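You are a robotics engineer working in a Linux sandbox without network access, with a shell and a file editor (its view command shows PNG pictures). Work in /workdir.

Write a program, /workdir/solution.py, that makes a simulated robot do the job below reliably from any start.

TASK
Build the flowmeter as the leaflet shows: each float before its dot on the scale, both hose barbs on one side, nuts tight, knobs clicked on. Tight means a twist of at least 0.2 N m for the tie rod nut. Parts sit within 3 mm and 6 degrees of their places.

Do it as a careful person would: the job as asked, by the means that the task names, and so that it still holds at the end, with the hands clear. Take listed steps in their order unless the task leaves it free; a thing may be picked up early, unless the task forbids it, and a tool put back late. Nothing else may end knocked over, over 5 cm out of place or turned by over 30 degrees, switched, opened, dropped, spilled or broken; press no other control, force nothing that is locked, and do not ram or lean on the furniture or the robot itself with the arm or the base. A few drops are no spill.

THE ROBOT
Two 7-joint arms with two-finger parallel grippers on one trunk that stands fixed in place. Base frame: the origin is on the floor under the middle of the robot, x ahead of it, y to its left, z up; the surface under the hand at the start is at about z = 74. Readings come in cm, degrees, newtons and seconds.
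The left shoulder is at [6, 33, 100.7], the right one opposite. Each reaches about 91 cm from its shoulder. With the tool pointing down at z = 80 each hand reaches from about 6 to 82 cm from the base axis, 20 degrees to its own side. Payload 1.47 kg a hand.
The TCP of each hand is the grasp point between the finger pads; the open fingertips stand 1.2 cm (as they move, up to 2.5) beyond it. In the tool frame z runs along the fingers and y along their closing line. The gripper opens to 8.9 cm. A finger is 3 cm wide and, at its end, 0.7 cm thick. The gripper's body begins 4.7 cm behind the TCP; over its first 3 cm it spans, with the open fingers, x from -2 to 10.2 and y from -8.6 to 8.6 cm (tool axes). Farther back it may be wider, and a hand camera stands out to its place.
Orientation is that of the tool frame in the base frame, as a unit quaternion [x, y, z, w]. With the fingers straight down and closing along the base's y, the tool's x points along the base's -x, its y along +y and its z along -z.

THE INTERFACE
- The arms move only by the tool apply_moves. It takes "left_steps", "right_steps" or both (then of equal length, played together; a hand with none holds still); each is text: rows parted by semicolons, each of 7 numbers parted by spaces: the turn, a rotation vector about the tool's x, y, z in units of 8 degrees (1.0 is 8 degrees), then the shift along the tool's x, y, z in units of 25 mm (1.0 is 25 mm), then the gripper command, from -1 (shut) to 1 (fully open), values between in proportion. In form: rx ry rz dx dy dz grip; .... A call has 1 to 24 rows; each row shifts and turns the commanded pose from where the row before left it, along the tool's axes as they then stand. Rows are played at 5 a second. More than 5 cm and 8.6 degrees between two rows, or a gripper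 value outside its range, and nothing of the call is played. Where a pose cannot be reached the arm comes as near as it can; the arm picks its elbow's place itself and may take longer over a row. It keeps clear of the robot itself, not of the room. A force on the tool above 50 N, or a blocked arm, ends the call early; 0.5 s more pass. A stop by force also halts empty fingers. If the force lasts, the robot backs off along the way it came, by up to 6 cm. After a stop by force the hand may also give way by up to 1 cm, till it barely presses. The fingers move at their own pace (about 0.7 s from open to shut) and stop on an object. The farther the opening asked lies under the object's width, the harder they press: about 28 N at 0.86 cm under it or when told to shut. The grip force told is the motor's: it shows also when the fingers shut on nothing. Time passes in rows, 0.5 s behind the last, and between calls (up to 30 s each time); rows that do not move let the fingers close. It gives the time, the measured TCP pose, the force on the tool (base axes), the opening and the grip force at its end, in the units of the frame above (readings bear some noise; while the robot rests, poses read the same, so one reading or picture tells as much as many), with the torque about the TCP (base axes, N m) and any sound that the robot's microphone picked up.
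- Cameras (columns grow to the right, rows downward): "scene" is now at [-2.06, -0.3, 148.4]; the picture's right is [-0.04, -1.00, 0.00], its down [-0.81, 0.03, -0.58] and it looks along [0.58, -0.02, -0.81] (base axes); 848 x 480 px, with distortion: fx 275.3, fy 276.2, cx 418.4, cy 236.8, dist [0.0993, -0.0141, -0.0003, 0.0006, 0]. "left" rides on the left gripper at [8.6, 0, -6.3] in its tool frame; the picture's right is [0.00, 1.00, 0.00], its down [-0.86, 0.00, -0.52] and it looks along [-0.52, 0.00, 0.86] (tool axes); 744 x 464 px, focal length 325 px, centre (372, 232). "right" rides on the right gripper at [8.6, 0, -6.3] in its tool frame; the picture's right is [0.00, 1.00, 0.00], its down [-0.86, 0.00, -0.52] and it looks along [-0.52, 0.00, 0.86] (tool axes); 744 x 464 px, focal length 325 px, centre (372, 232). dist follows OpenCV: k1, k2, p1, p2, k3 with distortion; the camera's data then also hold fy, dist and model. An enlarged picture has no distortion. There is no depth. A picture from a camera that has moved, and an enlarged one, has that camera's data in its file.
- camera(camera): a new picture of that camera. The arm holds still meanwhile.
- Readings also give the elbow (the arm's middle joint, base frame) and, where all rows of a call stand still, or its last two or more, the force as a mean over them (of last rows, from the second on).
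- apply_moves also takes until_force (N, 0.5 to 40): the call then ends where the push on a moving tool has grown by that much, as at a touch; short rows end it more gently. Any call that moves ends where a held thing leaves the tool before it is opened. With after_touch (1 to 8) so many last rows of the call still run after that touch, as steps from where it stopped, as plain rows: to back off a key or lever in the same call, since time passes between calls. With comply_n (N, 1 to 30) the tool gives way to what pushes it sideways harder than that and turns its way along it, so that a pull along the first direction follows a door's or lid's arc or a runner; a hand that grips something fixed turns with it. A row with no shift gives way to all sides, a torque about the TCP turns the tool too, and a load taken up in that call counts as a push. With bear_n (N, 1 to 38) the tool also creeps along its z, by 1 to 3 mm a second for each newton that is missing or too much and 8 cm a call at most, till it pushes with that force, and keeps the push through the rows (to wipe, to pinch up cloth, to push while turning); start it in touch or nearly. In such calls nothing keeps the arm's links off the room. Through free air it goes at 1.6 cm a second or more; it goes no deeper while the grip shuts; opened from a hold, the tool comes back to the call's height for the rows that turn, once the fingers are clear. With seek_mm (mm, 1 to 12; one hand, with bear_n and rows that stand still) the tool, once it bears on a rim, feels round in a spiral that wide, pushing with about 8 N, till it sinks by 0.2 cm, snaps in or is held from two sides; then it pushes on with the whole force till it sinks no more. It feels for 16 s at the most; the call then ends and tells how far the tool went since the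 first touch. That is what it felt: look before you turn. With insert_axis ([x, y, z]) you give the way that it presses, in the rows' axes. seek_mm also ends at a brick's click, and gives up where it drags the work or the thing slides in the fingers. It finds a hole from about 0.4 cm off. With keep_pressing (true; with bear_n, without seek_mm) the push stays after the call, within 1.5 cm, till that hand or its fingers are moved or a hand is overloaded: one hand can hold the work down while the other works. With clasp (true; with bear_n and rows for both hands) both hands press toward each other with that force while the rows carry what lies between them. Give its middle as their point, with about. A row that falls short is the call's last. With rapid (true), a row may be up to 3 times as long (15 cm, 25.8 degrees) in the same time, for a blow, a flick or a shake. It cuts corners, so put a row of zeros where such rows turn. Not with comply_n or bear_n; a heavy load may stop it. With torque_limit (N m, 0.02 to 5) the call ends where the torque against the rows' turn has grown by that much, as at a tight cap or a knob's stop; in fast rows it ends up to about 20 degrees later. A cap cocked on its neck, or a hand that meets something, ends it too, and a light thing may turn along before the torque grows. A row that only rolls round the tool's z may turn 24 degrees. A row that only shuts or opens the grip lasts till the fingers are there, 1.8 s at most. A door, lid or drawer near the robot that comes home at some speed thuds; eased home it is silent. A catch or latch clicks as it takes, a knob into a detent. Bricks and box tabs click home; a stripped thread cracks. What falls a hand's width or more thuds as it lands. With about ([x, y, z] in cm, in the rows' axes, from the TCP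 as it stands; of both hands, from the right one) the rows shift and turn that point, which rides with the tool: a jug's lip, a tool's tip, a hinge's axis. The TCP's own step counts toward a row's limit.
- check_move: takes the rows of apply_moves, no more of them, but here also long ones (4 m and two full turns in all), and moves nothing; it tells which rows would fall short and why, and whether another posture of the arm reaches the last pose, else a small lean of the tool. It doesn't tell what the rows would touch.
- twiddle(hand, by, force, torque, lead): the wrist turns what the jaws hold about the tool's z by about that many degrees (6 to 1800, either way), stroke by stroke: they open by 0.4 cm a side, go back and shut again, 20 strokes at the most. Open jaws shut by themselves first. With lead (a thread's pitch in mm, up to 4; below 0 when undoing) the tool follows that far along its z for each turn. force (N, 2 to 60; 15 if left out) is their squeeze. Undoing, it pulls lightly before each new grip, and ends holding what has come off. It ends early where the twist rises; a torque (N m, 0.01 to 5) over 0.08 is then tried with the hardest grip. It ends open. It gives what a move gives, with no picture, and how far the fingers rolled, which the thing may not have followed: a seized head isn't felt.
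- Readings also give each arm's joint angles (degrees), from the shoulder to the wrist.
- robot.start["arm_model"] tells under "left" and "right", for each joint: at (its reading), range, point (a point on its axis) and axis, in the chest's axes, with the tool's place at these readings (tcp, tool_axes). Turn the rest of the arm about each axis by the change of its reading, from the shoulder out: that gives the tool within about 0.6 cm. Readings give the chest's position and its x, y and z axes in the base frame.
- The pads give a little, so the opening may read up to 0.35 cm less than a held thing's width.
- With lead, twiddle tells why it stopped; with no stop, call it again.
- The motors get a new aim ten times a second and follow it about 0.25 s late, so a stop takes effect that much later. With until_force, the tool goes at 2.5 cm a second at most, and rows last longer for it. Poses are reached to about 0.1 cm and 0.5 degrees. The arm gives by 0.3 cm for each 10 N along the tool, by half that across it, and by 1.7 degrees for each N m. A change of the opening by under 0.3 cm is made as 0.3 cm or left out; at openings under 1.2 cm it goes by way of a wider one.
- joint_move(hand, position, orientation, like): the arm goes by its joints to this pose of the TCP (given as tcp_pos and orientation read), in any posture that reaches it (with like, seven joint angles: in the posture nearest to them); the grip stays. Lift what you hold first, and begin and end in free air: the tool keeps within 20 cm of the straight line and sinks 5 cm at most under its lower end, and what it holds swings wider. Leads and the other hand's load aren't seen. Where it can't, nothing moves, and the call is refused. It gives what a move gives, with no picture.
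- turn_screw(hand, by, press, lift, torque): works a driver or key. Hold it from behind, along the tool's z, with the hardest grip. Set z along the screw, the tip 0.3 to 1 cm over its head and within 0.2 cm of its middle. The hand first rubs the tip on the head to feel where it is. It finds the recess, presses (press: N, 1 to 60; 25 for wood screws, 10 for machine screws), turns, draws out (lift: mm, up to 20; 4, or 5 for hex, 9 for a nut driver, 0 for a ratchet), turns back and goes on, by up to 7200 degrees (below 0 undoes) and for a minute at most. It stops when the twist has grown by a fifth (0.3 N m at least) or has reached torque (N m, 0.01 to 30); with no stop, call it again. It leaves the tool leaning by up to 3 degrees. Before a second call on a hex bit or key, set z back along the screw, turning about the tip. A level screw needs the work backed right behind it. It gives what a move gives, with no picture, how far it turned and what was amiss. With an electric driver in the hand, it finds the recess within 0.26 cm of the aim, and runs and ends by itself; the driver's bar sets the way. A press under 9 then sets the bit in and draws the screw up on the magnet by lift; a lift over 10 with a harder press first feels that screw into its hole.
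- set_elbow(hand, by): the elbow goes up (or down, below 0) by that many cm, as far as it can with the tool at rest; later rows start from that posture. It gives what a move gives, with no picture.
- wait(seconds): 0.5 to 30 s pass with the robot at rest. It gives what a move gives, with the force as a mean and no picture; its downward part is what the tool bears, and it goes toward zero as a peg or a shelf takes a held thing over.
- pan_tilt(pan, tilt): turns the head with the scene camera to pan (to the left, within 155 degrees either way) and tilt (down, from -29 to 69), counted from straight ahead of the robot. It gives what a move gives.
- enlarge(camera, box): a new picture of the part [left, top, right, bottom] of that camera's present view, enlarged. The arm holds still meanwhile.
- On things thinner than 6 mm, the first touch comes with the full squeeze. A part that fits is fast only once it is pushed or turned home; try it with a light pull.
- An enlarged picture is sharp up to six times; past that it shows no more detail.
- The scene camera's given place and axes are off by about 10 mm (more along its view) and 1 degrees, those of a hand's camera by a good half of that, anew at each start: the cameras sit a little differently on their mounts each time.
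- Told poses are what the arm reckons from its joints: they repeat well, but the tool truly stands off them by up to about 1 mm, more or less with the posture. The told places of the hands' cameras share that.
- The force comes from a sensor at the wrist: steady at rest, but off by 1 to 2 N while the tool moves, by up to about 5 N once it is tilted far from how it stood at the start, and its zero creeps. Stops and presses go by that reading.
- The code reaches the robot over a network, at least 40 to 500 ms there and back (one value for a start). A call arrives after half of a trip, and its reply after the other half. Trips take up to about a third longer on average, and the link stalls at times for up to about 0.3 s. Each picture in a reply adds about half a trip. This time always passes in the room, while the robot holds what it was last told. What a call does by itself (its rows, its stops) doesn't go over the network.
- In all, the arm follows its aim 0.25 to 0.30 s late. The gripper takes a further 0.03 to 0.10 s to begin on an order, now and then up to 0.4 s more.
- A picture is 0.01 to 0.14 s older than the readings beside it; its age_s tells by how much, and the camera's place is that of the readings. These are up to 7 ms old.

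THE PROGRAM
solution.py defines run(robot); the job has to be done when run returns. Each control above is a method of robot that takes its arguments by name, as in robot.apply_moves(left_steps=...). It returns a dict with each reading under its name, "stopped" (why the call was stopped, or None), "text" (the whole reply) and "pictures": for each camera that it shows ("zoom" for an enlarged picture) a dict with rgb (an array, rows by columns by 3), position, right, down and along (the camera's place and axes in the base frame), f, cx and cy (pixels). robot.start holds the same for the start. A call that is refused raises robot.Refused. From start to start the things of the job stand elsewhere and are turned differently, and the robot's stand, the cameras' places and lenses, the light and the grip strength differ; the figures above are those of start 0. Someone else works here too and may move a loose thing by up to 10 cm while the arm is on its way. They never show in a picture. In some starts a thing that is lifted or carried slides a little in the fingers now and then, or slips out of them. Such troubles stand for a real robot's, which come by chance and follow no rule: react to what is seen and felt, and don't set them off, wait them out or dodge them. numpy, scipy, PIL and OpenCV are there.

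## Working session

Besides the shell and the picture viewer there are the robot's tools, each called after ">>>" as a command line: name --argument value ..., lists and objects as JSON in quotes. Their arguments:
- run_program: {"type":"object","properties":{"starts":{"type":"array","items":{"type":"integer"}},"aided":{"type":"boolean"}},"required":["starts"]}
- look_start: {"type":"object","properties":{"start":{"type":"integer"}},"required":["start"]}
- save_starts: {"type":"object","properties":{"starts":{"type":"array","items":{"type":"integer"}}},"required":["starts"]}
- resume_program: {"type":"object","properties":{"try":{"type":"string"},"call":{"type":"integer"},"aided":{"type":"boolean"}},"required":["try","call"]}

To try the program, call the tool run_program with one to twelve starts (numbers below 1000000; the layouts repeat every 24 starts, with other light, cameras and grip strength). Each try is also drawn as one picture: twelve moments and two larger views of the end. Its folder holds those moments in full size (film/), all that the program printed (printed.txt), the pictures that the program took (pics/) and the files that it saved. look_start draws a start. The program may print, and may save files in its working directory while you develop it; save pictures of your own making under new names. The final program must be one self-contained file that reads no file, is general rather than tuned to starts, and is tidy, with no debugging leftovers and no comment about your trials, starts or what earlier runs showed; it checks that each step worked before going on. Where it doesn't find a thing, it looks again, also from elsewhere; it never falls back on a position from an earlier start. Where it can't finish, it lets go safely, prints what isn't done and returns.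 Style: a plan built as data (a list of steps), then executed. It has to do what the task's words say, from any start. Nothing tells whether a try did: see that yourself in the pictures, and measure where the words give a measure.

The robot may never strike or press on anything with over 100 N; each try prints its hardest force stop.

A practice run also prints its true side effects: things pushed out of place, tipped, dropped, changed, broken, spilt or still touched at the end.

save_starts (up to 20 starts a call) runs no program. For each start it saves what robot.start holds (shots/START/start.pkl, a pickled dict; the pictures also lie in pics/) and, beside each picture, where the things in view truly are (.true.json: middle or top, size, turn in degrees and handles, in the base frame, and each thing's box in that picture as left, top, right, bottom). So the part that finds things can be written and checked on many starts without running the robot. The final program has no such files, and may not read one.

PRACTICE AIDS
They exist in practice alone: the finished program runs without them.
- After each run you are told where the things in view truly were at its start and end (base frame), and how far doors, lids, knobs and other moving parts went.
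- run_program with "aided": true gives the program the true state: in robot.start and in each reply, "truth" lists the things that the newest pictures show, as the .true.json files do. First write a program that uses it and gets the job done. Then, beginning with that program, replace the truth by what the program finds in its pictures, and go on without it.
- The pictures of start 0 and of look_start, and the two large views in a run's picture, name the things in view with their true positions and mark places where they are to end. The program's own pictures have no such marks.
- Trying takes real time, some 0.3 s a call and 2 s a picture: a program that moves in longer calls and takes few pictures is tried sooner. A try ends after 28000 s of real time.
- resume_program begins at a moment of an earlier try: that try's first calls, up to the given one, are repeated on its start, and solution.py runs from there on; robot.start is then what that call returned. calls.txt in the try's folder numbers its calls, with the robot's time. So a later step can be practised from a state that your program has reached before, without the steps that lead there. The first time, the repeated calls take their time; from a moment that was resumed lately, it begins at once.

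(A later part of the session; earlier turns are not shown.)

View /workdir/tmp/a.png

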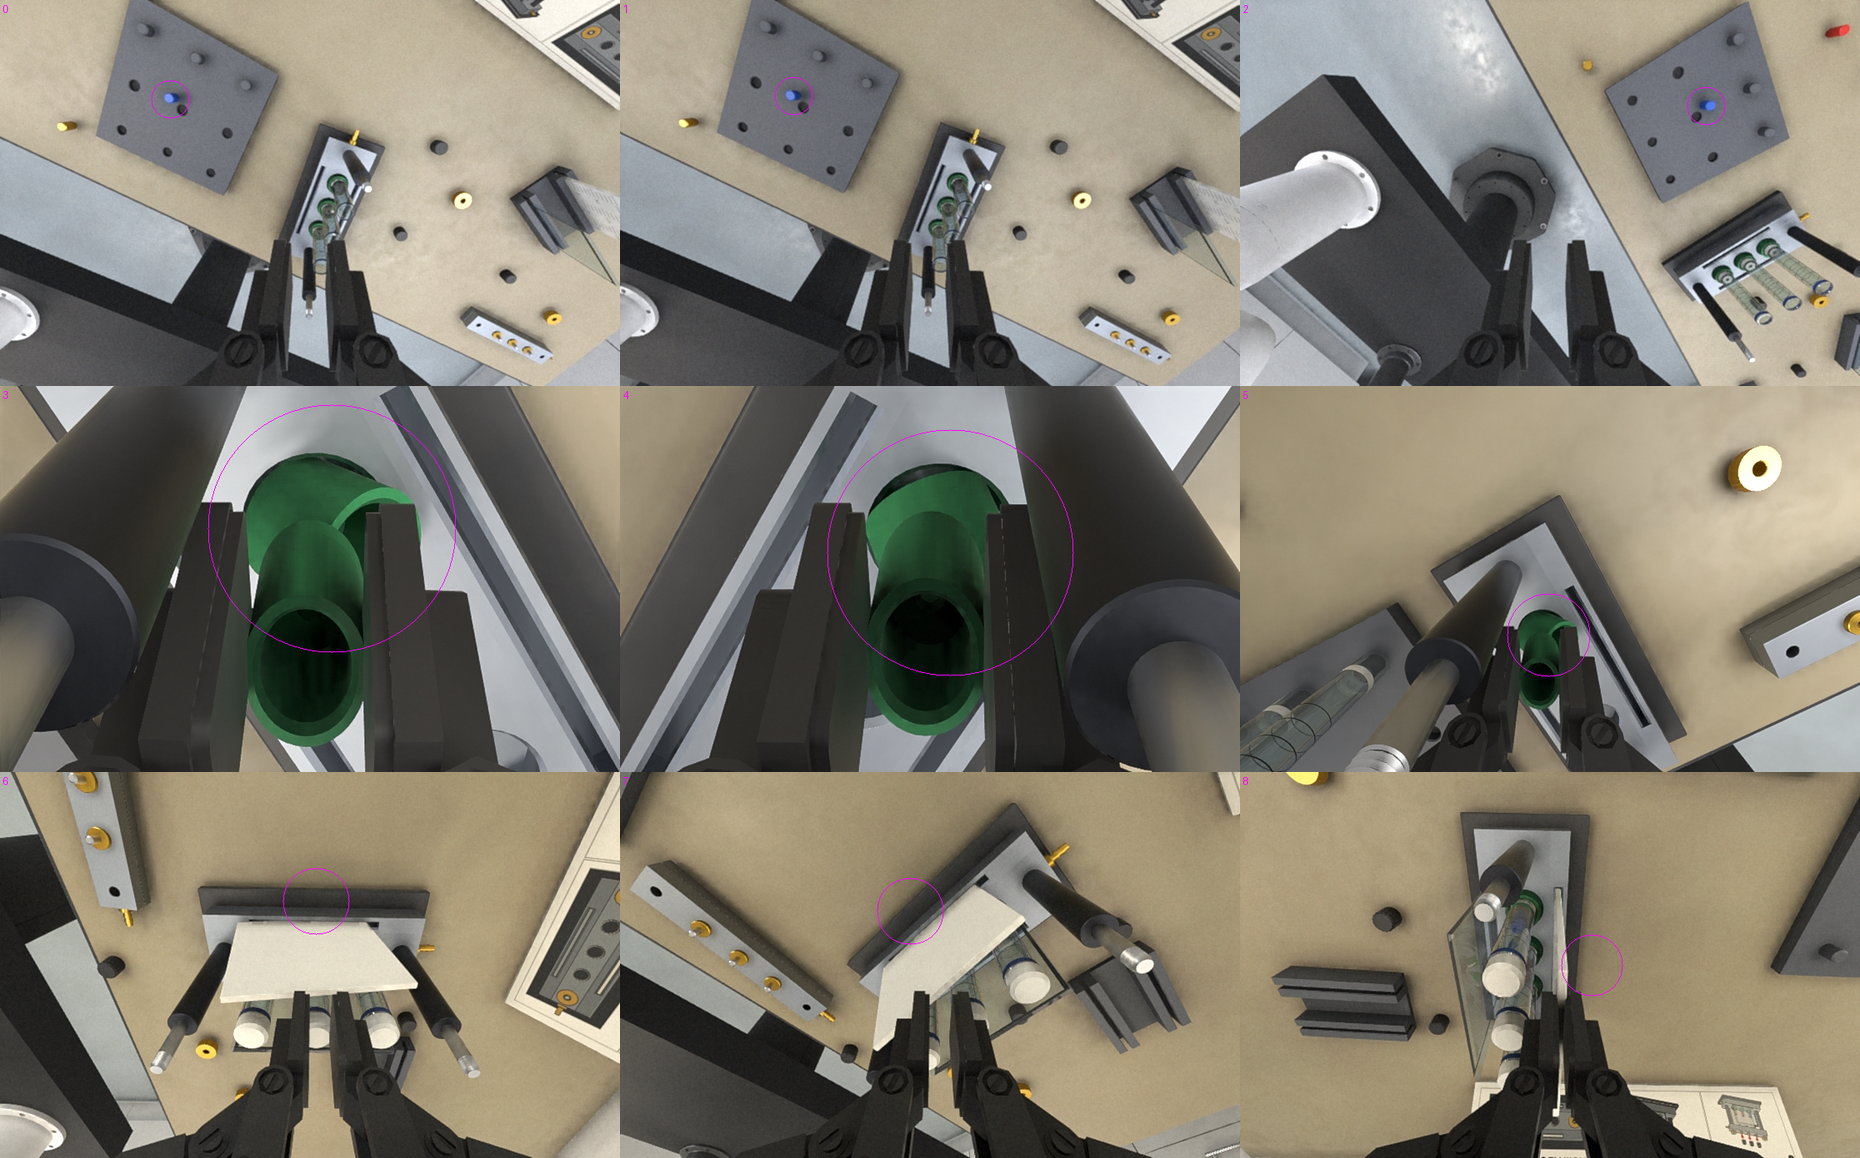

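```bash
cd /workdir && wc -l src/* && cat src/01* src/02* src/03*
```

```text
   266 src/01_geometry.py
   169 src/02_parts.py
   258 src/03_fitting.py
   235 src/04_finding.py
    67 src/05_kinematics.py
   409 src/06_planning.py
   165 src/07_arm.py
   148 src/08_cell.py
   399 src/09_skills.py
    63 src/10_plan.py
  2179 total
"""Builds the flowmeter of the leaflet. Lengths are in cm, angles in degrees, forces in N."""
import copy
from contextlib import suppress
from dataclasses import dataclass, replace
from functools import cached_property, lru_cache, partial

import cv2
import numpy as np
from scipy.spatial import ConvexHull, cKDTree
from scipy.spatial.transform import Rotation


class Setback(Exception):
    """Something did not go as meant. The step may be tried again."""


# ---------------------------------------------------------------- frames and solids

X, Y, Z = np.eye(3)


def unit(v):
    v = np.asarray(v, float)
    return v / np.maximum(np.linalg.norm(v, axis=-1, keepdims=True), 1e-12)


def wrap(angle):
    return (angle + 180.0) % 360.0 - 180.0


def grid(*axes):
    """All combinations of the given values, one in each row."""
    return np.stack(np.meshgrid(*axes, indexing="ij"), -1).reshape(-1, len(axes)).astype(float)


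def spaced(low, high, step):
    return np.linspace(low, high, int(np.ceil(abs(high - low) / step)) + 1)


def frame(position=(0, 0, 0), rotation=None):
    pose = np.eye(4)
    pose[:3, 3] = position
    if rotation is not None:
        pose[:3, :3] = rotation
    return pose


def shift(x=0.0, y=0.0, z=0.0):
    return frame((x, y, z))


def turn(axis, angle=1.0):
    """The turn by the rotation vector axis * angle."""
    return frame(rotation=cv2.Rodrigues(np.radians(np.asarray(axis, float) * angle))[0])


def nudge(twist):
    """A motion from its three shifts and three turns."""
    return shift(*twist[:3]) @ turn(twist[3:])


def nudges(twists):
    motions = np.tile(np.eye(4), (len(twists), 1, 1))
    motions[:, :3, :3] = Rotation.from_rotvec(twists[:, 3:], degrees=True).as_matrix()
    motions[:, :3, 3] = twists[:, :3]
    return motions


def flat(x, y, z, heading=0.0):
    return shift(x, y, z) @ turn(Z, heading)


def inverse(pose):
    return np.linalg.inv(pose)


def carry(pose, points):
    """The points as moved by one pose, or by each of many."""
    offset = pose[:3, 3] if pose.ndim == 2 else pose[:, None, :3, 3]
    return np.asarray(points, float) @ np.swapaxes(pose[..., :3, :3], -1, -2) + offset


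def heading_of(vector):
    return float(np.degrees(np.arctan2(vector[1], vector[0])))


def angle_between(a, b):
    return np.degrees(np.arccos(np.clip(unit(a) @ unit(b), -1, 1)))


def rotation_vector(pose):
    return Rotation.from_matrix(pose[..., :3, :3]).as_rotvec(degrees=True)


def apart(a, b):
    """The distance and the angle between two poses."""
    return np.linalg.norm(a[:3, 3] - b[:3, 3]), np.linalg.norm(rotation_vector(inverse(a) @ b))


def between(a, b, share):
    return frame(a[:3, 3] + share * (b[:3, 3] - a[:3, 3]), (a @ turn(rotation_vector(inverse(a) @ b), share))[:3, :3])


def segment(a, b, step):
    """Points along a straight edge, with their directions."""
    a, b = np.asarray(a, float), np.asarray(b, float)
    count = max(2, int(np.linalg.norm(b - a) / step + 0.37))
    along = (np.arange(count)[:, None] + 0.5) / count
    return a + along * (b - a), np.tile(unit(b - a), (count, 1))


def circle(radius, height, step):
    count = max(12, int(2 * np.pi * radius / step + 0.37))
    angle = np.arange(count) * 2 * np.pi / count
    cos, sin = np.cos(angle), np.sin(angle)
    return (np.column_stack([radius * cos, radius * sin, np.full(count, height)]),
            np.column_stack([-sin, cos, np.zeros(count)]))


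class Box:
    """A solid. Unless it is edged its edges are not looked for; if it is clear it hides nothing."""

    def __init__(self, xs, ys, zs, pose=np.eye(4), edged=True, clear=False):
        self.low, self.high = np.sort([xs, ys, zs], axis=1).T.astype(float)
        self.pose, self.edged, self.clear = pose, edged, clear

    def distance(self, points):
        out = np.maximum(self.low - points, points - self.high)
        return np.linalg.norm(np.maximum(out, 0), axis=-1) + np.minimum(out.max(-1), 0)

    def edges(self, eye, step):
        corners = grid(*zip(self.low, self.high))
        return [segment(corners[a], corners[a | bit], step) for a in range(8) for bit in (1, 2, 4) if not a & bit]

    def surface(self, step):
        points = grid(*(spaced(low, high, step) for low, high in zip(self.low, self.high)))
        return points[self.distance(points) > -1e-6]


class Lathe:
    """A solid turned about z. Its profile lists (radius, height) anticlockwise."""

    def __init__(self, profile, pose=np.eye(4), edged=True, clear=False):
        self.profile = np.array(profile, float)
        self.pose, self.edged, self.clear = pose, edged, clear
        self.sides = [(a, b) for a, b in zip(self.profile, np.roll(self.profile, -1, 0)) if a[0] or b[0]]
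        radius, height = self.profile.T
        self.low = np.array([-radius.max(), -radius.max(), height.min()])
        self.high = np.array([radius.max(), radius.max(), height.max()])

    def distance(self, points):
        radius, height = np.hypot(points[..., 0], points[..., 1]), points[..., 2]
        nearest, inside = np.full(radius.shape, np.inf), np.zeros(radius.shape, bool)
        for a, b in self.sides:
            (dr, dh), r, h = b - a, radius - a[0], height - a[1]
            along = np.clip((r * dr + h * dh) / (dr * dr + dh * dh), 0, 1)
            nearest = np.minimum(nearest, (r - along * dr) ** 2 + (h - along * dh) ** 2)
            if dh:
                inside ^= ((a[1] > height) != (b[1] > height)) & (r < h * dr / dh)
        return np.sqrt(nearest) * np.where(inside, -1, 1)

    def edges(self, eye, step):
        found = [circle(radius, height, step) for radius, height in self.profile if radius]
        bearing, away = np.arctan2(eye[1], eye[0]), np.hypot(eye[0], eye[1])
        for a, b in self.sides:
            dr, dh = b - a
            if dh > 0 and abs(cos := (a[0] + dr / dh * (eye[2] - a[1])) / (away + 1e-9)) < 1:
                for angle in (bearing - np.arccos(cos), bearing + np.arccos(cos)):
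                    out = np.array([np.cos(angle), np.sin(angle), 0])
                    found.append(segment(a[0] * out + a[1] * Z, b[0] * out + b[1] * Z, step))
        return found

    def surface(self, step):
        return np.vstack([circle(*(a + share * (b - a)), step)[0] for a, b in self.sides
                          for share in spaced(0, 1, step / np.linalg.norm(b - a))[1:]])


def cylinder(radius, bottom, top, pose=np.eye(4), **options):
    return Lathe([(0, bottom), (radius, bottom), (radius, top), (0, top)], pose, **options)


class Ring:
    """A round edge on a surface."""

    def __init__(self, radius, pose):
        self.radius, self.pose = radius, pose

    def edges(self, eye, step):
        return [circle(self.radius, 0.0, step)]


class Line:
    """Straight edges on a surface, from point to point."""

    def __init__(self, *points, pose=np.eye(4)):
        self.points, self.pose = points, pose

    def edges(self, eye, step):
        return [segment(a, b, step) for a, b in zip(self.points, self.points[1:])]


def oblong(xs, ys, pose):
    return Line(*[(xs[i], ys[j], 0) for i, j in ((0, 0), (1, 0), (1, 1), (0, 1), (0, 0))], pose=pose)


class Shape:
    """Solids, and marks on them that show as further edges."""

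    def __init__(self, solids, marks=()):
        self.solids, self.marks = list(solids), list(marks)
        self.opaque = [solid for solid in self.solids if not solid.clear]
        self.corners = np.vstack([carry(s.pose, grid(*zip(s.low, s.high))) for s in self.solids])
        self.low, self.high = self.corners.min(0), self.corners.max(0)
        self.middle, self.radius = (self.low + self.high) / 2, np.linalg.norm(self.high - self.low) / 2

    def joined(self, others):
        """This shape together with others, given as (shape, pose in this one's frame)."""
        def moved(piece, pose):
            piece = copy.copy(piece)
            piece.pose = pose @ piece.pose
            return piece

        return Shape(self.solids + [moved(solid, pose) for shape, pose in others for solid in shape.solids],
                     self.marks + [moved(mark, pose) for shape, pose in others for mark in shape.marks])

    @cached_property
    def hulls(self):
        """For each solid, points that span it."""
        return [carry(s.pose, s.surface(30.0 if isinstance(s, Box) else 0.6)) for s in self.solids]

    @cached_property
    def cloud(self):
        """Points all over the surface."""
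        return np.vstack([carry(s.pose, s.surface(max(0.6, self.radius / 25))) for s in self.solids])

    def distance(self, points, solids=None):
        return np.min([s.distance((points - s.pose[:3, 3]) @ s.pose[:3, :3]) for s in solids or self.solids], axis=0)

    def edges(self, eye, step):
        """Points on all edges and outlines as seen from eye, their directions, and which lie on marks."""
        points, directions, marked = [], [], []
        for piece in [solid for solid in self.solids if solid.edged] + self.marks:
            for p, d in piece.edges(carry(inverse(piece.pose), eye), step):
                points.append(carry(piece.pose, p))
                directions.append(d @ piece.pose[:3, :3].T)
                marked.append(np.full(len(p), piece in self.marks))
        return np.vstack(points), np.vstack(directions), np.concatenate(marked)

    def hides(self, points, eye, first=0.03):
        """Whether the shape stands between each point and the eye."""
        hidden = np.zeros(len(points), bool)
        rays, length = unit(eye - points), np.linalg.norm(eye - points, axis=1)
        nearest = np.einsum("ij,ij->i", self.middle - points, rays)
        miss = np.linalg.norm(points + np.maximum(nearest, 0)[:, None] * rays - self.middle, axis=1)
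        gone, end = np.maximum(first, nearest - self.radius), np.minimum(length, nearest + self.radius)
        live = np.flatnonzero(miss < self.radius)
        for count in range(40):
            if not len(live) or not self.opaque:
                break
            gap = self.distance(points[live] + gone[live, None] * rays[live], self.opaque)
            hidden[live] = gap < -0.003
            gone[live] += np.maximum(gap, 0.02 + 0.015 * count)
            live = live[~hidden[live] & (gone[live] < end[live])]
        return hidden


# ---------------------------------------------------------------- the things of the job, and the gripper

TABLE = 74.0
TAN, GREY, DARK, WHITE, GREEN, BLUE, RED, GOLD = (1 << k for k in range(8))
NEUTRAL = GREY | DARK | WHITE
COLUMNS, RODS, SLOT = (-3.8, 0.0, 3.8), (-8.0, 8.0), 2.7
FLOOR, DECK, SHOULDER, ROD_TOP = 2.2, 3.6, 13.3, 16.5


@dataclass(eq=False)
class Kind:
    """A sort of thing. Its frame lies at the middle of its bottom; x points to a barb, y to the back."""
    name: str
    shape: Shape
    colour: int = 0           # of a small round part
    patches: tuple = ()       # (points, colours) by which a large thing is searched
    tell: tuple = ()          # (points, colours) that tell which way round it stands
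    headings: tuple = (0,)    # turns about z that leave its outline much the same
    holds: tuple = ()         # (kind, pose) of what stands in it at first
    width: float = 0.0        # between the fingers
    opening: float = 0.0      # the opening with which it is approached
    release: float = 0.0      # the opening that lets it go, and approaches it where room is short
    zone: tuple = (0.0, 0.0)  # the heights between which it is held
    offsets: tuple = (0.0,)   # the places along x where it may be held
    round: bool = True


@dataclass(eq=False)
class Thing:
    kind: Kind
    pose: np.ndarray
    on: "Thing" = None    # what it stands in or on, if not the table
    seat: "Seat" = None   # where it has been built in
    lost: bool = False    # it is no longer where it was last seen

    @property
    def middle(self):
        return carry(self.pose, self.kind.shape.middle)


@dataclass(eq=False)
class Seat:
    """A place for a part. Heights count from the table."""
    kind: Kind
    place: tuple         # where the part ends up, in the base's frame
    mouth: float         # the height at which it meets what takes it
    level: float         # the fingers stay above this height...
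    rim: float = np.inf  # ...within this distance of the part's axis
    into: Kind = None    # the part that takes it, if not the base
    drop: float = 0.0    # how far above its end it is let go
    lean: float = 70.0   # how far the hand may lean
    firm: bool = True    # whether it is lowered until it bears on something
    push: float = 8.0    # the force at which the lowering ends


def around(half_length, half_width, sides=slice(None)):
    """Points on the table in front of a footprint, at its ends and behind it."""
    along, across = spaced(-half_length, half_length, 2.5), spaced(-half_width, half_width, 2.5)
    rows = [grid(along, [-half_width - 1.2], [0]), grid([-half_length - 1.5, half_length + 1.5], across, [0]),
            grid(along, [half_width + 1.2], [0])]
    return np.vstack(rows[sides])


def turned(name, profile, colour, **options):
    return Kind(name, Shape([Lathe(profile)]), colour, **options)


def plate(name, clear):
    return Kind(name, Shape([Box((-5.5, 5.5), (-0.2, 0.2), (0, 10.6), clear=clear)]), width=0.4, opening=2.0,
                release=1.0, zone=(9.2, 10.6), offsets=(-2.7, -2.3, -1.9, -1.5, -1.1, 1.1, 1.5, 1.9, 2.3, 2.7),
                round=False)


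ALONG_X = turn(Y, 90)
BASE = Kind("base", Shape(
    [Box((-10.48, 10.48), (-4.97, 4.97), (0, 1.15)), Box((-9.5, 9.5), (-3.4, 3.4), (1.15, DECK))]
    + [Lathe([(0, DECK), (0.89, DECK), (0.89, SHOULDER), (0.4, SHOULDER), (0.4, 16.25), (0.3, ROD_TOP), (0, ROD_TOP)],
             shift(x)) for x in RODS]
    + [cylinder(0.4, 9.5, 11.5, shift(z=2.4) @ ALONG_X, edged=False, clear=True)],
    [Ring(radius, shift(x, 0, DECK - depth)) for x in COLUMNS for radius, depth in ((1.56, 0), (1.41, 0.16))]
    + [oblong((-5.6, 5.6), (y - 0.385, y + 0.385), shift(z=DECK)) for y in (-SLOT, SLOT)]),
    patches=((grid(spaced(-9, 9, 3), (-2.6, 0, 2.6), [DECK]), NEUTRAL),
             (grid(spaced(-9.7, 9.7, 4), (-4.3, 4.3), [1.15]), GREY | DARK),
             (grid(RODS, [0], (6, 9, 12)), DARK), (around(10.5, 5.5), TAN)),
    tell=(grid((10.2, 10.6, 11.0), [0], (2.4, 2.55)), GOLD), headings=(0, 180))
BLOCK = Kind("valve block", Shape(
    [Box((-9.48, 9.48), (-1.59, 1.59), (0, 2.4))]
    + [Lathe([(0, 2.4), (0.8, 2.4), (0.8, 2.82), (0.295, 2.82), (0.295, 3.68), (0.19, 3.8), (0, 3.8)], shift(x))
       for x in COLUMNS]
    + [cylinder(0.4, 9.5, 11.5, shift(z=1.2) @ ALONG_X, edged=False, clear=True)],
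    [Ring(0.445, shift(x, 0, 2.4)) for x in RODS]),
    patches=((grid(spaced(-8.7, 8.7, 2), (-1, 1), [2.4]), NEUTRAL | GOLD), (grid(COLUMNS, (-0.5, 0.5), [2.8]), GOLD),
< truncated lines 371-433 >
...gers(opening):
    """The fingers and their links, marked where the hand's own camera sees sharp edges."""
    tip, half, solids, marks = fingertip(opening), opening / 2, [], []
    for side in (-1, 1):
        at = shift(0, side * half, tip)
        solids += [Box((-x, x), (side * inner, side * outer), zs, at, edged=False) for x, inner, outer, zs in (
            (1.57, 0, 0.7, (-4.1, 0)), (0.85, 0.7, 1.35, (-4.1, -0.9)), (1.35, 0.2, 2.4, (-5.3, -3.9)),
            (1.35, 0.2, min(5.2 - 0.05 * opening, 8.6 - half), (-8.5 - tip, -5.1)))]
        marks += [Line(*[(x, side * y, z) for x, y, z in line], pose=at) for line in (
            ((1.574, 0.7, -0.5), (1.574, 0.7, -3.6)), ((1.454, 0.25, -0.143), (1.454, 0.6, -0.143)),
            ((1.457, 0, -0.7), (1.457, 0, -3.4)), ((-1.457, 0, -0.7), (-1.457, 0, -3.4)),
            ((1, 0, -0.17), (-1, 0, -0.17)))]
    return Shape(solids, marks)




# ---------------------------------------------------------------- pictures, and shapes fitted to them

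class Picture:
    """The pixels of a picture and the maps made from them. white is the table's tint in that camera, if known."""

    def __init__(self, data, white=None):
        self.rgb = np.ascontiguousarray(data["rgb"], dtype=np.uint8)
        self.f, self.centre = float(data["f"]), np.array([data["cx"], data["cy"]], float)
        self.size = np.array(self.rgb.shape[1::-1])
        self.tone = cv2.GaussianBlur(np.log(self.rgb.astype(np.float32) + 20), (0, 0), 0.8)
        red, green, blue = cv2.split(np.log(cv2.GaussianBlur(self.rgb.astype(np.float32), (0, 0), 0.8) + 8))
        self.tint = cv2.merge([red - green, green - blue, (red + green + blue) / 3])
        self.table = self.table_tint(white)
        self.maps = {}

    def table_tint(self, known):
        """The table's redness, yellowness and brightness. It is the warmest of the common pale colours."""
        tints = cv2.blur(self.tint, (5, 5))[::4, ::4].reshape(-1, 3)
        if known is None:
            bright = tints[tints[:, 2] > 4.2]
            options = grid(spaced(-0.06, 0.3, 0.01), spaced(0, 0.34, 0.01))
            shares = np.array([(np.abs(bright[:, :2] - option) < 0.02).all(1).mean() for option in options])
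            best = options[np.argmax(np.minimum(shares, 0.05) ** 2 * np.exp(6 * options.sum(1)))]
            known = np.median(bright[(np.abs(bright[:, :2] - best) < 0.04).all(1)], axis=0)
        alike = (np.abs(tints - known) < (0.05, 0.06, 0.6)).all(1)
        return np.median(tints[alike], axis=0) if alike.mean() > 0.12 else known

    @cached_property
    def colours(self):
        return self.classify(1.0)

    def classify(self, gain):
        """The colour of each pixel, as one of the flags TAN to GOLD. A gain over 1 makes up for pale tints."""
        redder, yellower, brighter = cv2.split(((self.tint - self.table) * (gain, gain, 1)).astype(np.float32))
        rules = ((GREEN, (redder < -0.28) & (yellower > -0.2)), (BLUE, yellower < -0.45), (RED, redder > 0.55),
                 (GOLD, yellower > 0.25), (DARK, brighter < -0.85),
                 (TAN, (np.abs(redder) < 0.06) & (np.abs(yellower - 0.02) < 0.1) & (brighter < 0.3)),
                 (WHITE, brighter > 0.22))
        return np.select([rule for _, rule in rules], [colour for colour, _ in rules], GREY).astype(np.uint8)

    def edge_maps(self, slack):
        """For eight directions: how well an edge within slack pixels runs that way."""
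        if slack not in self.maps:
            dx, dy = (cv2.Sobel(self.tone, cv2.CV_32F, *order, scale=1 / 8) for order in ((1, 0), (0, 1)))
            xx, yy, xy = (cv2.GaussianBlur((a * b).sum(2), (0, 0), 1.0) for a, b in ((dx, dx), (dy, dy), (dx, dy)))
            disc = cv2.getStructuringElement(cv2.MORPH_ELLIPSE, (2 * slack + 1,) * 2)
            maps = []
            for angle in np.arange(8) * np.pi / 4:
                energy = np.maximum((xx - yy) * np.cos(angle) + 2 * xy * np.sin(angle) - 0.5 * (xx + yy), 0)
                strength = cv2.dilate(energy / (energy + 0.03 ** 2), disc)
                maps.append(cv2.GaussianBlur(strength, (0, 0), 0.6 * slack + 0.3))
            self.maps[slack] = (maps - 0.5 * np.mean(maps, axis=0)).astype(np.float16)
        return self.maps[slack]


class Camera:
    """A pinhole camera: its pose, focal length, centre and size."""

    def __init__(self, pose, f, centre, size):
        self.pose, self.f, self.centre, self.size = pose, f, centre, size
        self.eye = pose[:3, 3]

    def depth(self, points):
        return (points - self.eye) @ self.pose[:3, 2]

    def project(self, points):
        seen = (points - self.eye) @ self.pose[:3, :3]
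        return self.centre + self.f * seen[..., :2] / np.maximum(seen[..., 2:], 0.5)

    def at_height(self, pixels, height):
        across = (np.asarray(pixels, float) - self.centre) / self.f
        rays = np.concatenate([across, np.ones_like(across[..., :1])], -1) @ self.pose[:3, :3].T
        return self.eye + rays * (height - self.eye[2]) / np.minimum(rays[..., 2:], -1e-3)

    def inside(self, pixels, margin=0.0):
        return np.all((pixels >= margin) & (pixels <= self.size - 1 - margin), axis=-1)

    def scale(self, point):
        """Pixels to the cm at that point."""
        return self.f / np.maximum(self.depth(point), 1.0)

    def silhouette(self, placed, margin=0):
        """The pixels that these (shape, pose) pairs cover."""
        mask = np.zeros(self.size[::-1], np.uint8)
        for shape, pose in placed:
            for hull in shape.hulls:
                points = carry(pose, hull)
                if self.depth(points).min() > 0.6:
                    cv2.fillConvexPoly(mask, cv2.convexHull(np.round(self.project(points)).astype(np.int32)), 1)
        return cv2.dilate(mask, np.ones((2 * margin + 1,) * 2, np.uint8)) > 0

    def lookup(self, image, points):
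        """The image's value at each point, zero outside it."""
        pixels = np.round(self.project(points)).astype(int)
        inside = self.inside(pixels) & (self.depth(points) > 1)
        return image[pixels[..., 1] * inside, pixels[..., 0] * inside] * inside


class View(Camera):
    """A picture, where its camera stood, and the (shape, pose) pairs that may be in the way."""

    def __init__(self, picture, pose, screens=()):
        super().__init__(pose, picture.f, picture.centre, picture.size)
        self.picture, self.screens = picture, list(screens)

    def behind(self, screens):
        return View(self.picture, self.pose, self.screens + list(screens))

    @cached_property
    def colours(self):
        """The picture's colours, zero where a screen is."""
        return self.picture.colours * ~self.silhouette(self.screens, 4)

    def screened(self, points):
        hidden = np.zeros(len(points), bool)
        for shape, pose in self.screens:
            back, live = inverse(pose), np.flatnonzero(~hidden)
            hidden[live] = shape.hides(carry(back, points[live]), carry(back, self.eye))
        return hidden

    def outline(self, shape, pose, spacing=5.0, margin=2.0):
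        """The edge points that should show (in the shape's frame), their pixels and the edges' normals."""
        eye = carry(inverse(pose), self.eye)
        step = max(spacing / self.scale(carry(pose, shape.middle)), shape.radius / 100)
        points, directions, marked = shape.edges(eye, step)
        placed = carry(pose, points)
        pixels = self.project(placed)
        along = self.project(placed + 0.01 * directions @ pose[:3, :3].T) - pixels
        keep = np.flatnonzero(self.inside(pixels, margin) & (self.depth(placed) > 2)
                              & (np.linalg.norm(along, axis=1) > 0.002 * self.scale(placed)))
        keep = keep[~shape.hides(points[keep], eye, np.where(marked[keep], 0.45, 0.03))]
        keep = keep[~self.screened(placed[keep])]
        return points[keep], pixels[keep], unit(along[keep, ::-1] * (1, -1))

    def nearest_edges(self, pixels, normals, reach):
        """How far along each normal the likeliest edge lies, and how clear it is (0 to 1)."""
        if not len(pixels):
            return np.zeros(0), np.zeros(0)
        offsets = np.arange(-np.ceil(reach) - 2, np.ceil(reach) + 2.1, 0.5)
        beside = normals[:, None, None, ::-1] * (1, -1) * np.arange(-2, 3)[:, None]
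        places = pixels[:, None, None] + normals[:, None, None] * offsets[:, None, None] + beside
        profile = cv2.remap(self.picture.tone, places.reshape(len(pixels), -1, 2).astype(np.float32), None,
                            cv2.INTER_LINEAR, borderMode=cv2.BORDER_REPLICATE).reshape(len(pixels), -1, 5, 3).mean(2)
        slope = np.linalg.norm(profile[:, 2:] - profile[:, :-2], axis=2)
        before, here, after, offsets = slope[:, :-2], slope[:, 1:-1], slope[:, 2:], offsets[2:-2]
        clear = np.where((here >= before) & (here > after), np.clip((here - 0.012) / (here + 0.04), 0, 1), 0)
        best = np.argmax(clear * np.sqrt(here) * np.exp(-2 * (offsets / reach) ** 2), axis=1)
        pick = np.arange(len(pixels)), best
        bend = np.minimum(before[pick] - 2 * here[pick] + after[pick], -1e-9)
        return offsets[best] + np.clip(0.25 * (before[pick] - after[pick]) / bend, -0.5, 0.5), clear[pick]

    def support(self, shape, pose):
        """How many points of the shape's edges the picture shows in place, and how many were tested."""
        _, pixels, normals = self.outline(shape, pose)
        slack = 0.6 + 0.04 * self.scale(carry(pose, shape.middle))
        offset, clear = self.nearest_edges(pixels, normals, 2 * slack)
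        return (np.minimum(2.5 * clear, 1) * np.exp(-0.5 * (offset / slack) ** 4)).sum(), len(pixels)


def align(scene, spread, reaches, start=None):
    """Fits numbers to pictures. scene(numbers) lists (view, shape, pose); spread is their doubt about zero."""
    spread = np.asarray(spread, float)
    numbers = np.zeros(len(spread)) if start is None else np.array(start, float)
    for reach in reaches:
        matches = []
        for view, shape, pose in scene(numbers):
            points, pixels, normals = view.outline(shape, pose)
            offset, clear = view.nearest_edges(pixels, normals, reach)
            matches.append((points, normals, (pixels * normals).sum(1) + offset, clear))

        def misfit(numbers):
            return np.concatenate([(view.project(carry(pose, points)) * normals).sum(1) - found for
                                   (view, _, pose), (points, normals, found, _) in zip(scene(numbers), matches)])

        error, clear = misfit(numbers), np.concatenate([match[3] for match in matches])
        slopes = np.column_stack([(misfit(numbers + 1e-3 * step) - error) / 1e-3 for step in np.eye(len(spread))])
        change = np.zeros(len(spread))
        for width in np.linspace(0.6, 0.25, 6) * reach:
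            weighted = slopes.T * clear / (1 + ((error + slopes @ change) / width) ** 2) ** 2 / 4
            change = -np.linalg.solve(weighted @ slopes + np.diag(spread ** -2),
                                      weighted @ error + numbers / spread ** 2)
        numbers += change
    return numbers


def edge_scores(view, shape, pose, motions, slack):
    """How well the shape's edges meet the picture's after each of many small motions in its frame."""
    points, _, normals = view.outline(shape, pose, spacing=max(4, 1.5 * slack), margin=-20)
    if len(points) < 8:
        return np.zeros(len(motions))
    thin = len(points) // 250 + 1
    way = np.round(np.arctan2(normals[::thin, 1], normals[::thin, 0]) * 8 / np.pi).astype(int) % 8
    maps, scores = view.picture.edge_maps(slack), []
    for some in np.array_split(pose @ motions, len(motions) // 2000 + 1):
        moved = np.round(view.project(carry(some, points[::thin]))).astype(int)
        inside = view.inside(moved)
        scores.append((maps[way, moved[..., 1] * inside, moved[..., 0] * inside] * inside).sum(1, dtype=float))
    return np.concatenate(scores) * thin


@dataclass
class Fit:
    pose: np.ndarray
    support: float  # the share of the tested edge points that were found in place
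    tested: int


def judge(views, shape, pose):
    found, tested = np.sum([view.support(shape, pose) for view in views], axis=0)
    return Fit(pose, found / (tested + 3), int(tested))


def prefer(first, second, margin):
    """The first of two fits, unless the second is better by that margin."""
    return second if second.support > first.support + margin else first


def fit(views, shape, guess, doubt, play=(0,) * 6, pivot=None, tries=3):
    """The pose near the guess that the views show.

    doubt and play hold three shifts and three turns in the pivot's frame: the first are searched through, the second
    only adjusted at the end.
    """
    doubt, spread = np.asarray(doubt, float), np.maximum(doubt, play)
    free = np.flatnonzero(spread)
    inner = shift(*shape.middle) if pivot is None else inverse(guess) @ pivot
    lever = np.radians(0.7 * np.linalg.norm(shape.corners - inner[:3, 3], axis=1).max())
    pixels = max(view.scale(carry(guess, shape.middle)) for view in views) * np.repeat([1, lever], 3)
    slack = next(s for s in (2, 3, 4, 6, 9, 13, 20, 30, 50, 200) if np.prod(doubt * pixels // (1.5 * s) * 2 + 1) < 9000)
    twists = grid(*(np.linspace(-d, d, 2 * n + 1) * (n > 0) for d, n in
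                    zip(doubt, (doubt * pixels // (1.5 * slack)).astype(int))))
    scores = sum(edge_scores(view, shape, guess, inner @ nudges(twists) @ inverse(inner), slack) for view in views)
    scores *= 1 - 0.1 * ((twists[:, free] / spread[free]) ** 2).mean(1)
    reaches = [reach for reach in (22, 14, 9, 6, 4) if reach <= 2 * slack] + [3, 2.5, 2]

    def posed(numbers):
        return guess @ inner @ nudge(np.bincount(free, numbers, 6)) @ inverse(inner)

    fits, enough = [], 0.8 * scores.max()
    while not fits or len(fits) < tries and scores.max() > max(enough, 0):
        start = twists[np.argmax(scores)]
        scores[(np.abs(twists - start) * pixels).max(1) < 3.2 * slack] = -1
        numbers = align(lambda n: [(view, shape, posed(n)) for view in views], spread[free], reaches, start[free])
        fits.append(judge(views, shape, posed(numbers)))
    return max(fits, key=lambda found: found.support)


def calibrate(shots):
    """Where a hand's camera sits in the tool frame, from (picture, opening) pairs that show the fingers."""
    picture, opening = shots[0]
    rough = fit([View(picture, MOUNT)], fingers(opening), np.eye(4), (1.2, 1.2, 1.5, 0, 0, 0), pivot=MOUNT)
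    start = np.append((inverse(rough.pose @ MOUNT) @ MOUNT)[:3, 3], np.zeros(3))
    numbers = align(lambda n: [(View(picture, MOUNT @ nudge(n)), fingers(opening), np.eye(4))
                               for picture, opening in shots], (0.7, 0.7, 1, 1, 1, 1), (9, 6, 4, 3, 3, 2, 2), start)
    mount = MOUNT @ nudge(numbers)
    return mount, judge([View(shots[-1][0], mount)], fingers(shots[-1][1]), np.eye(4)).support
```

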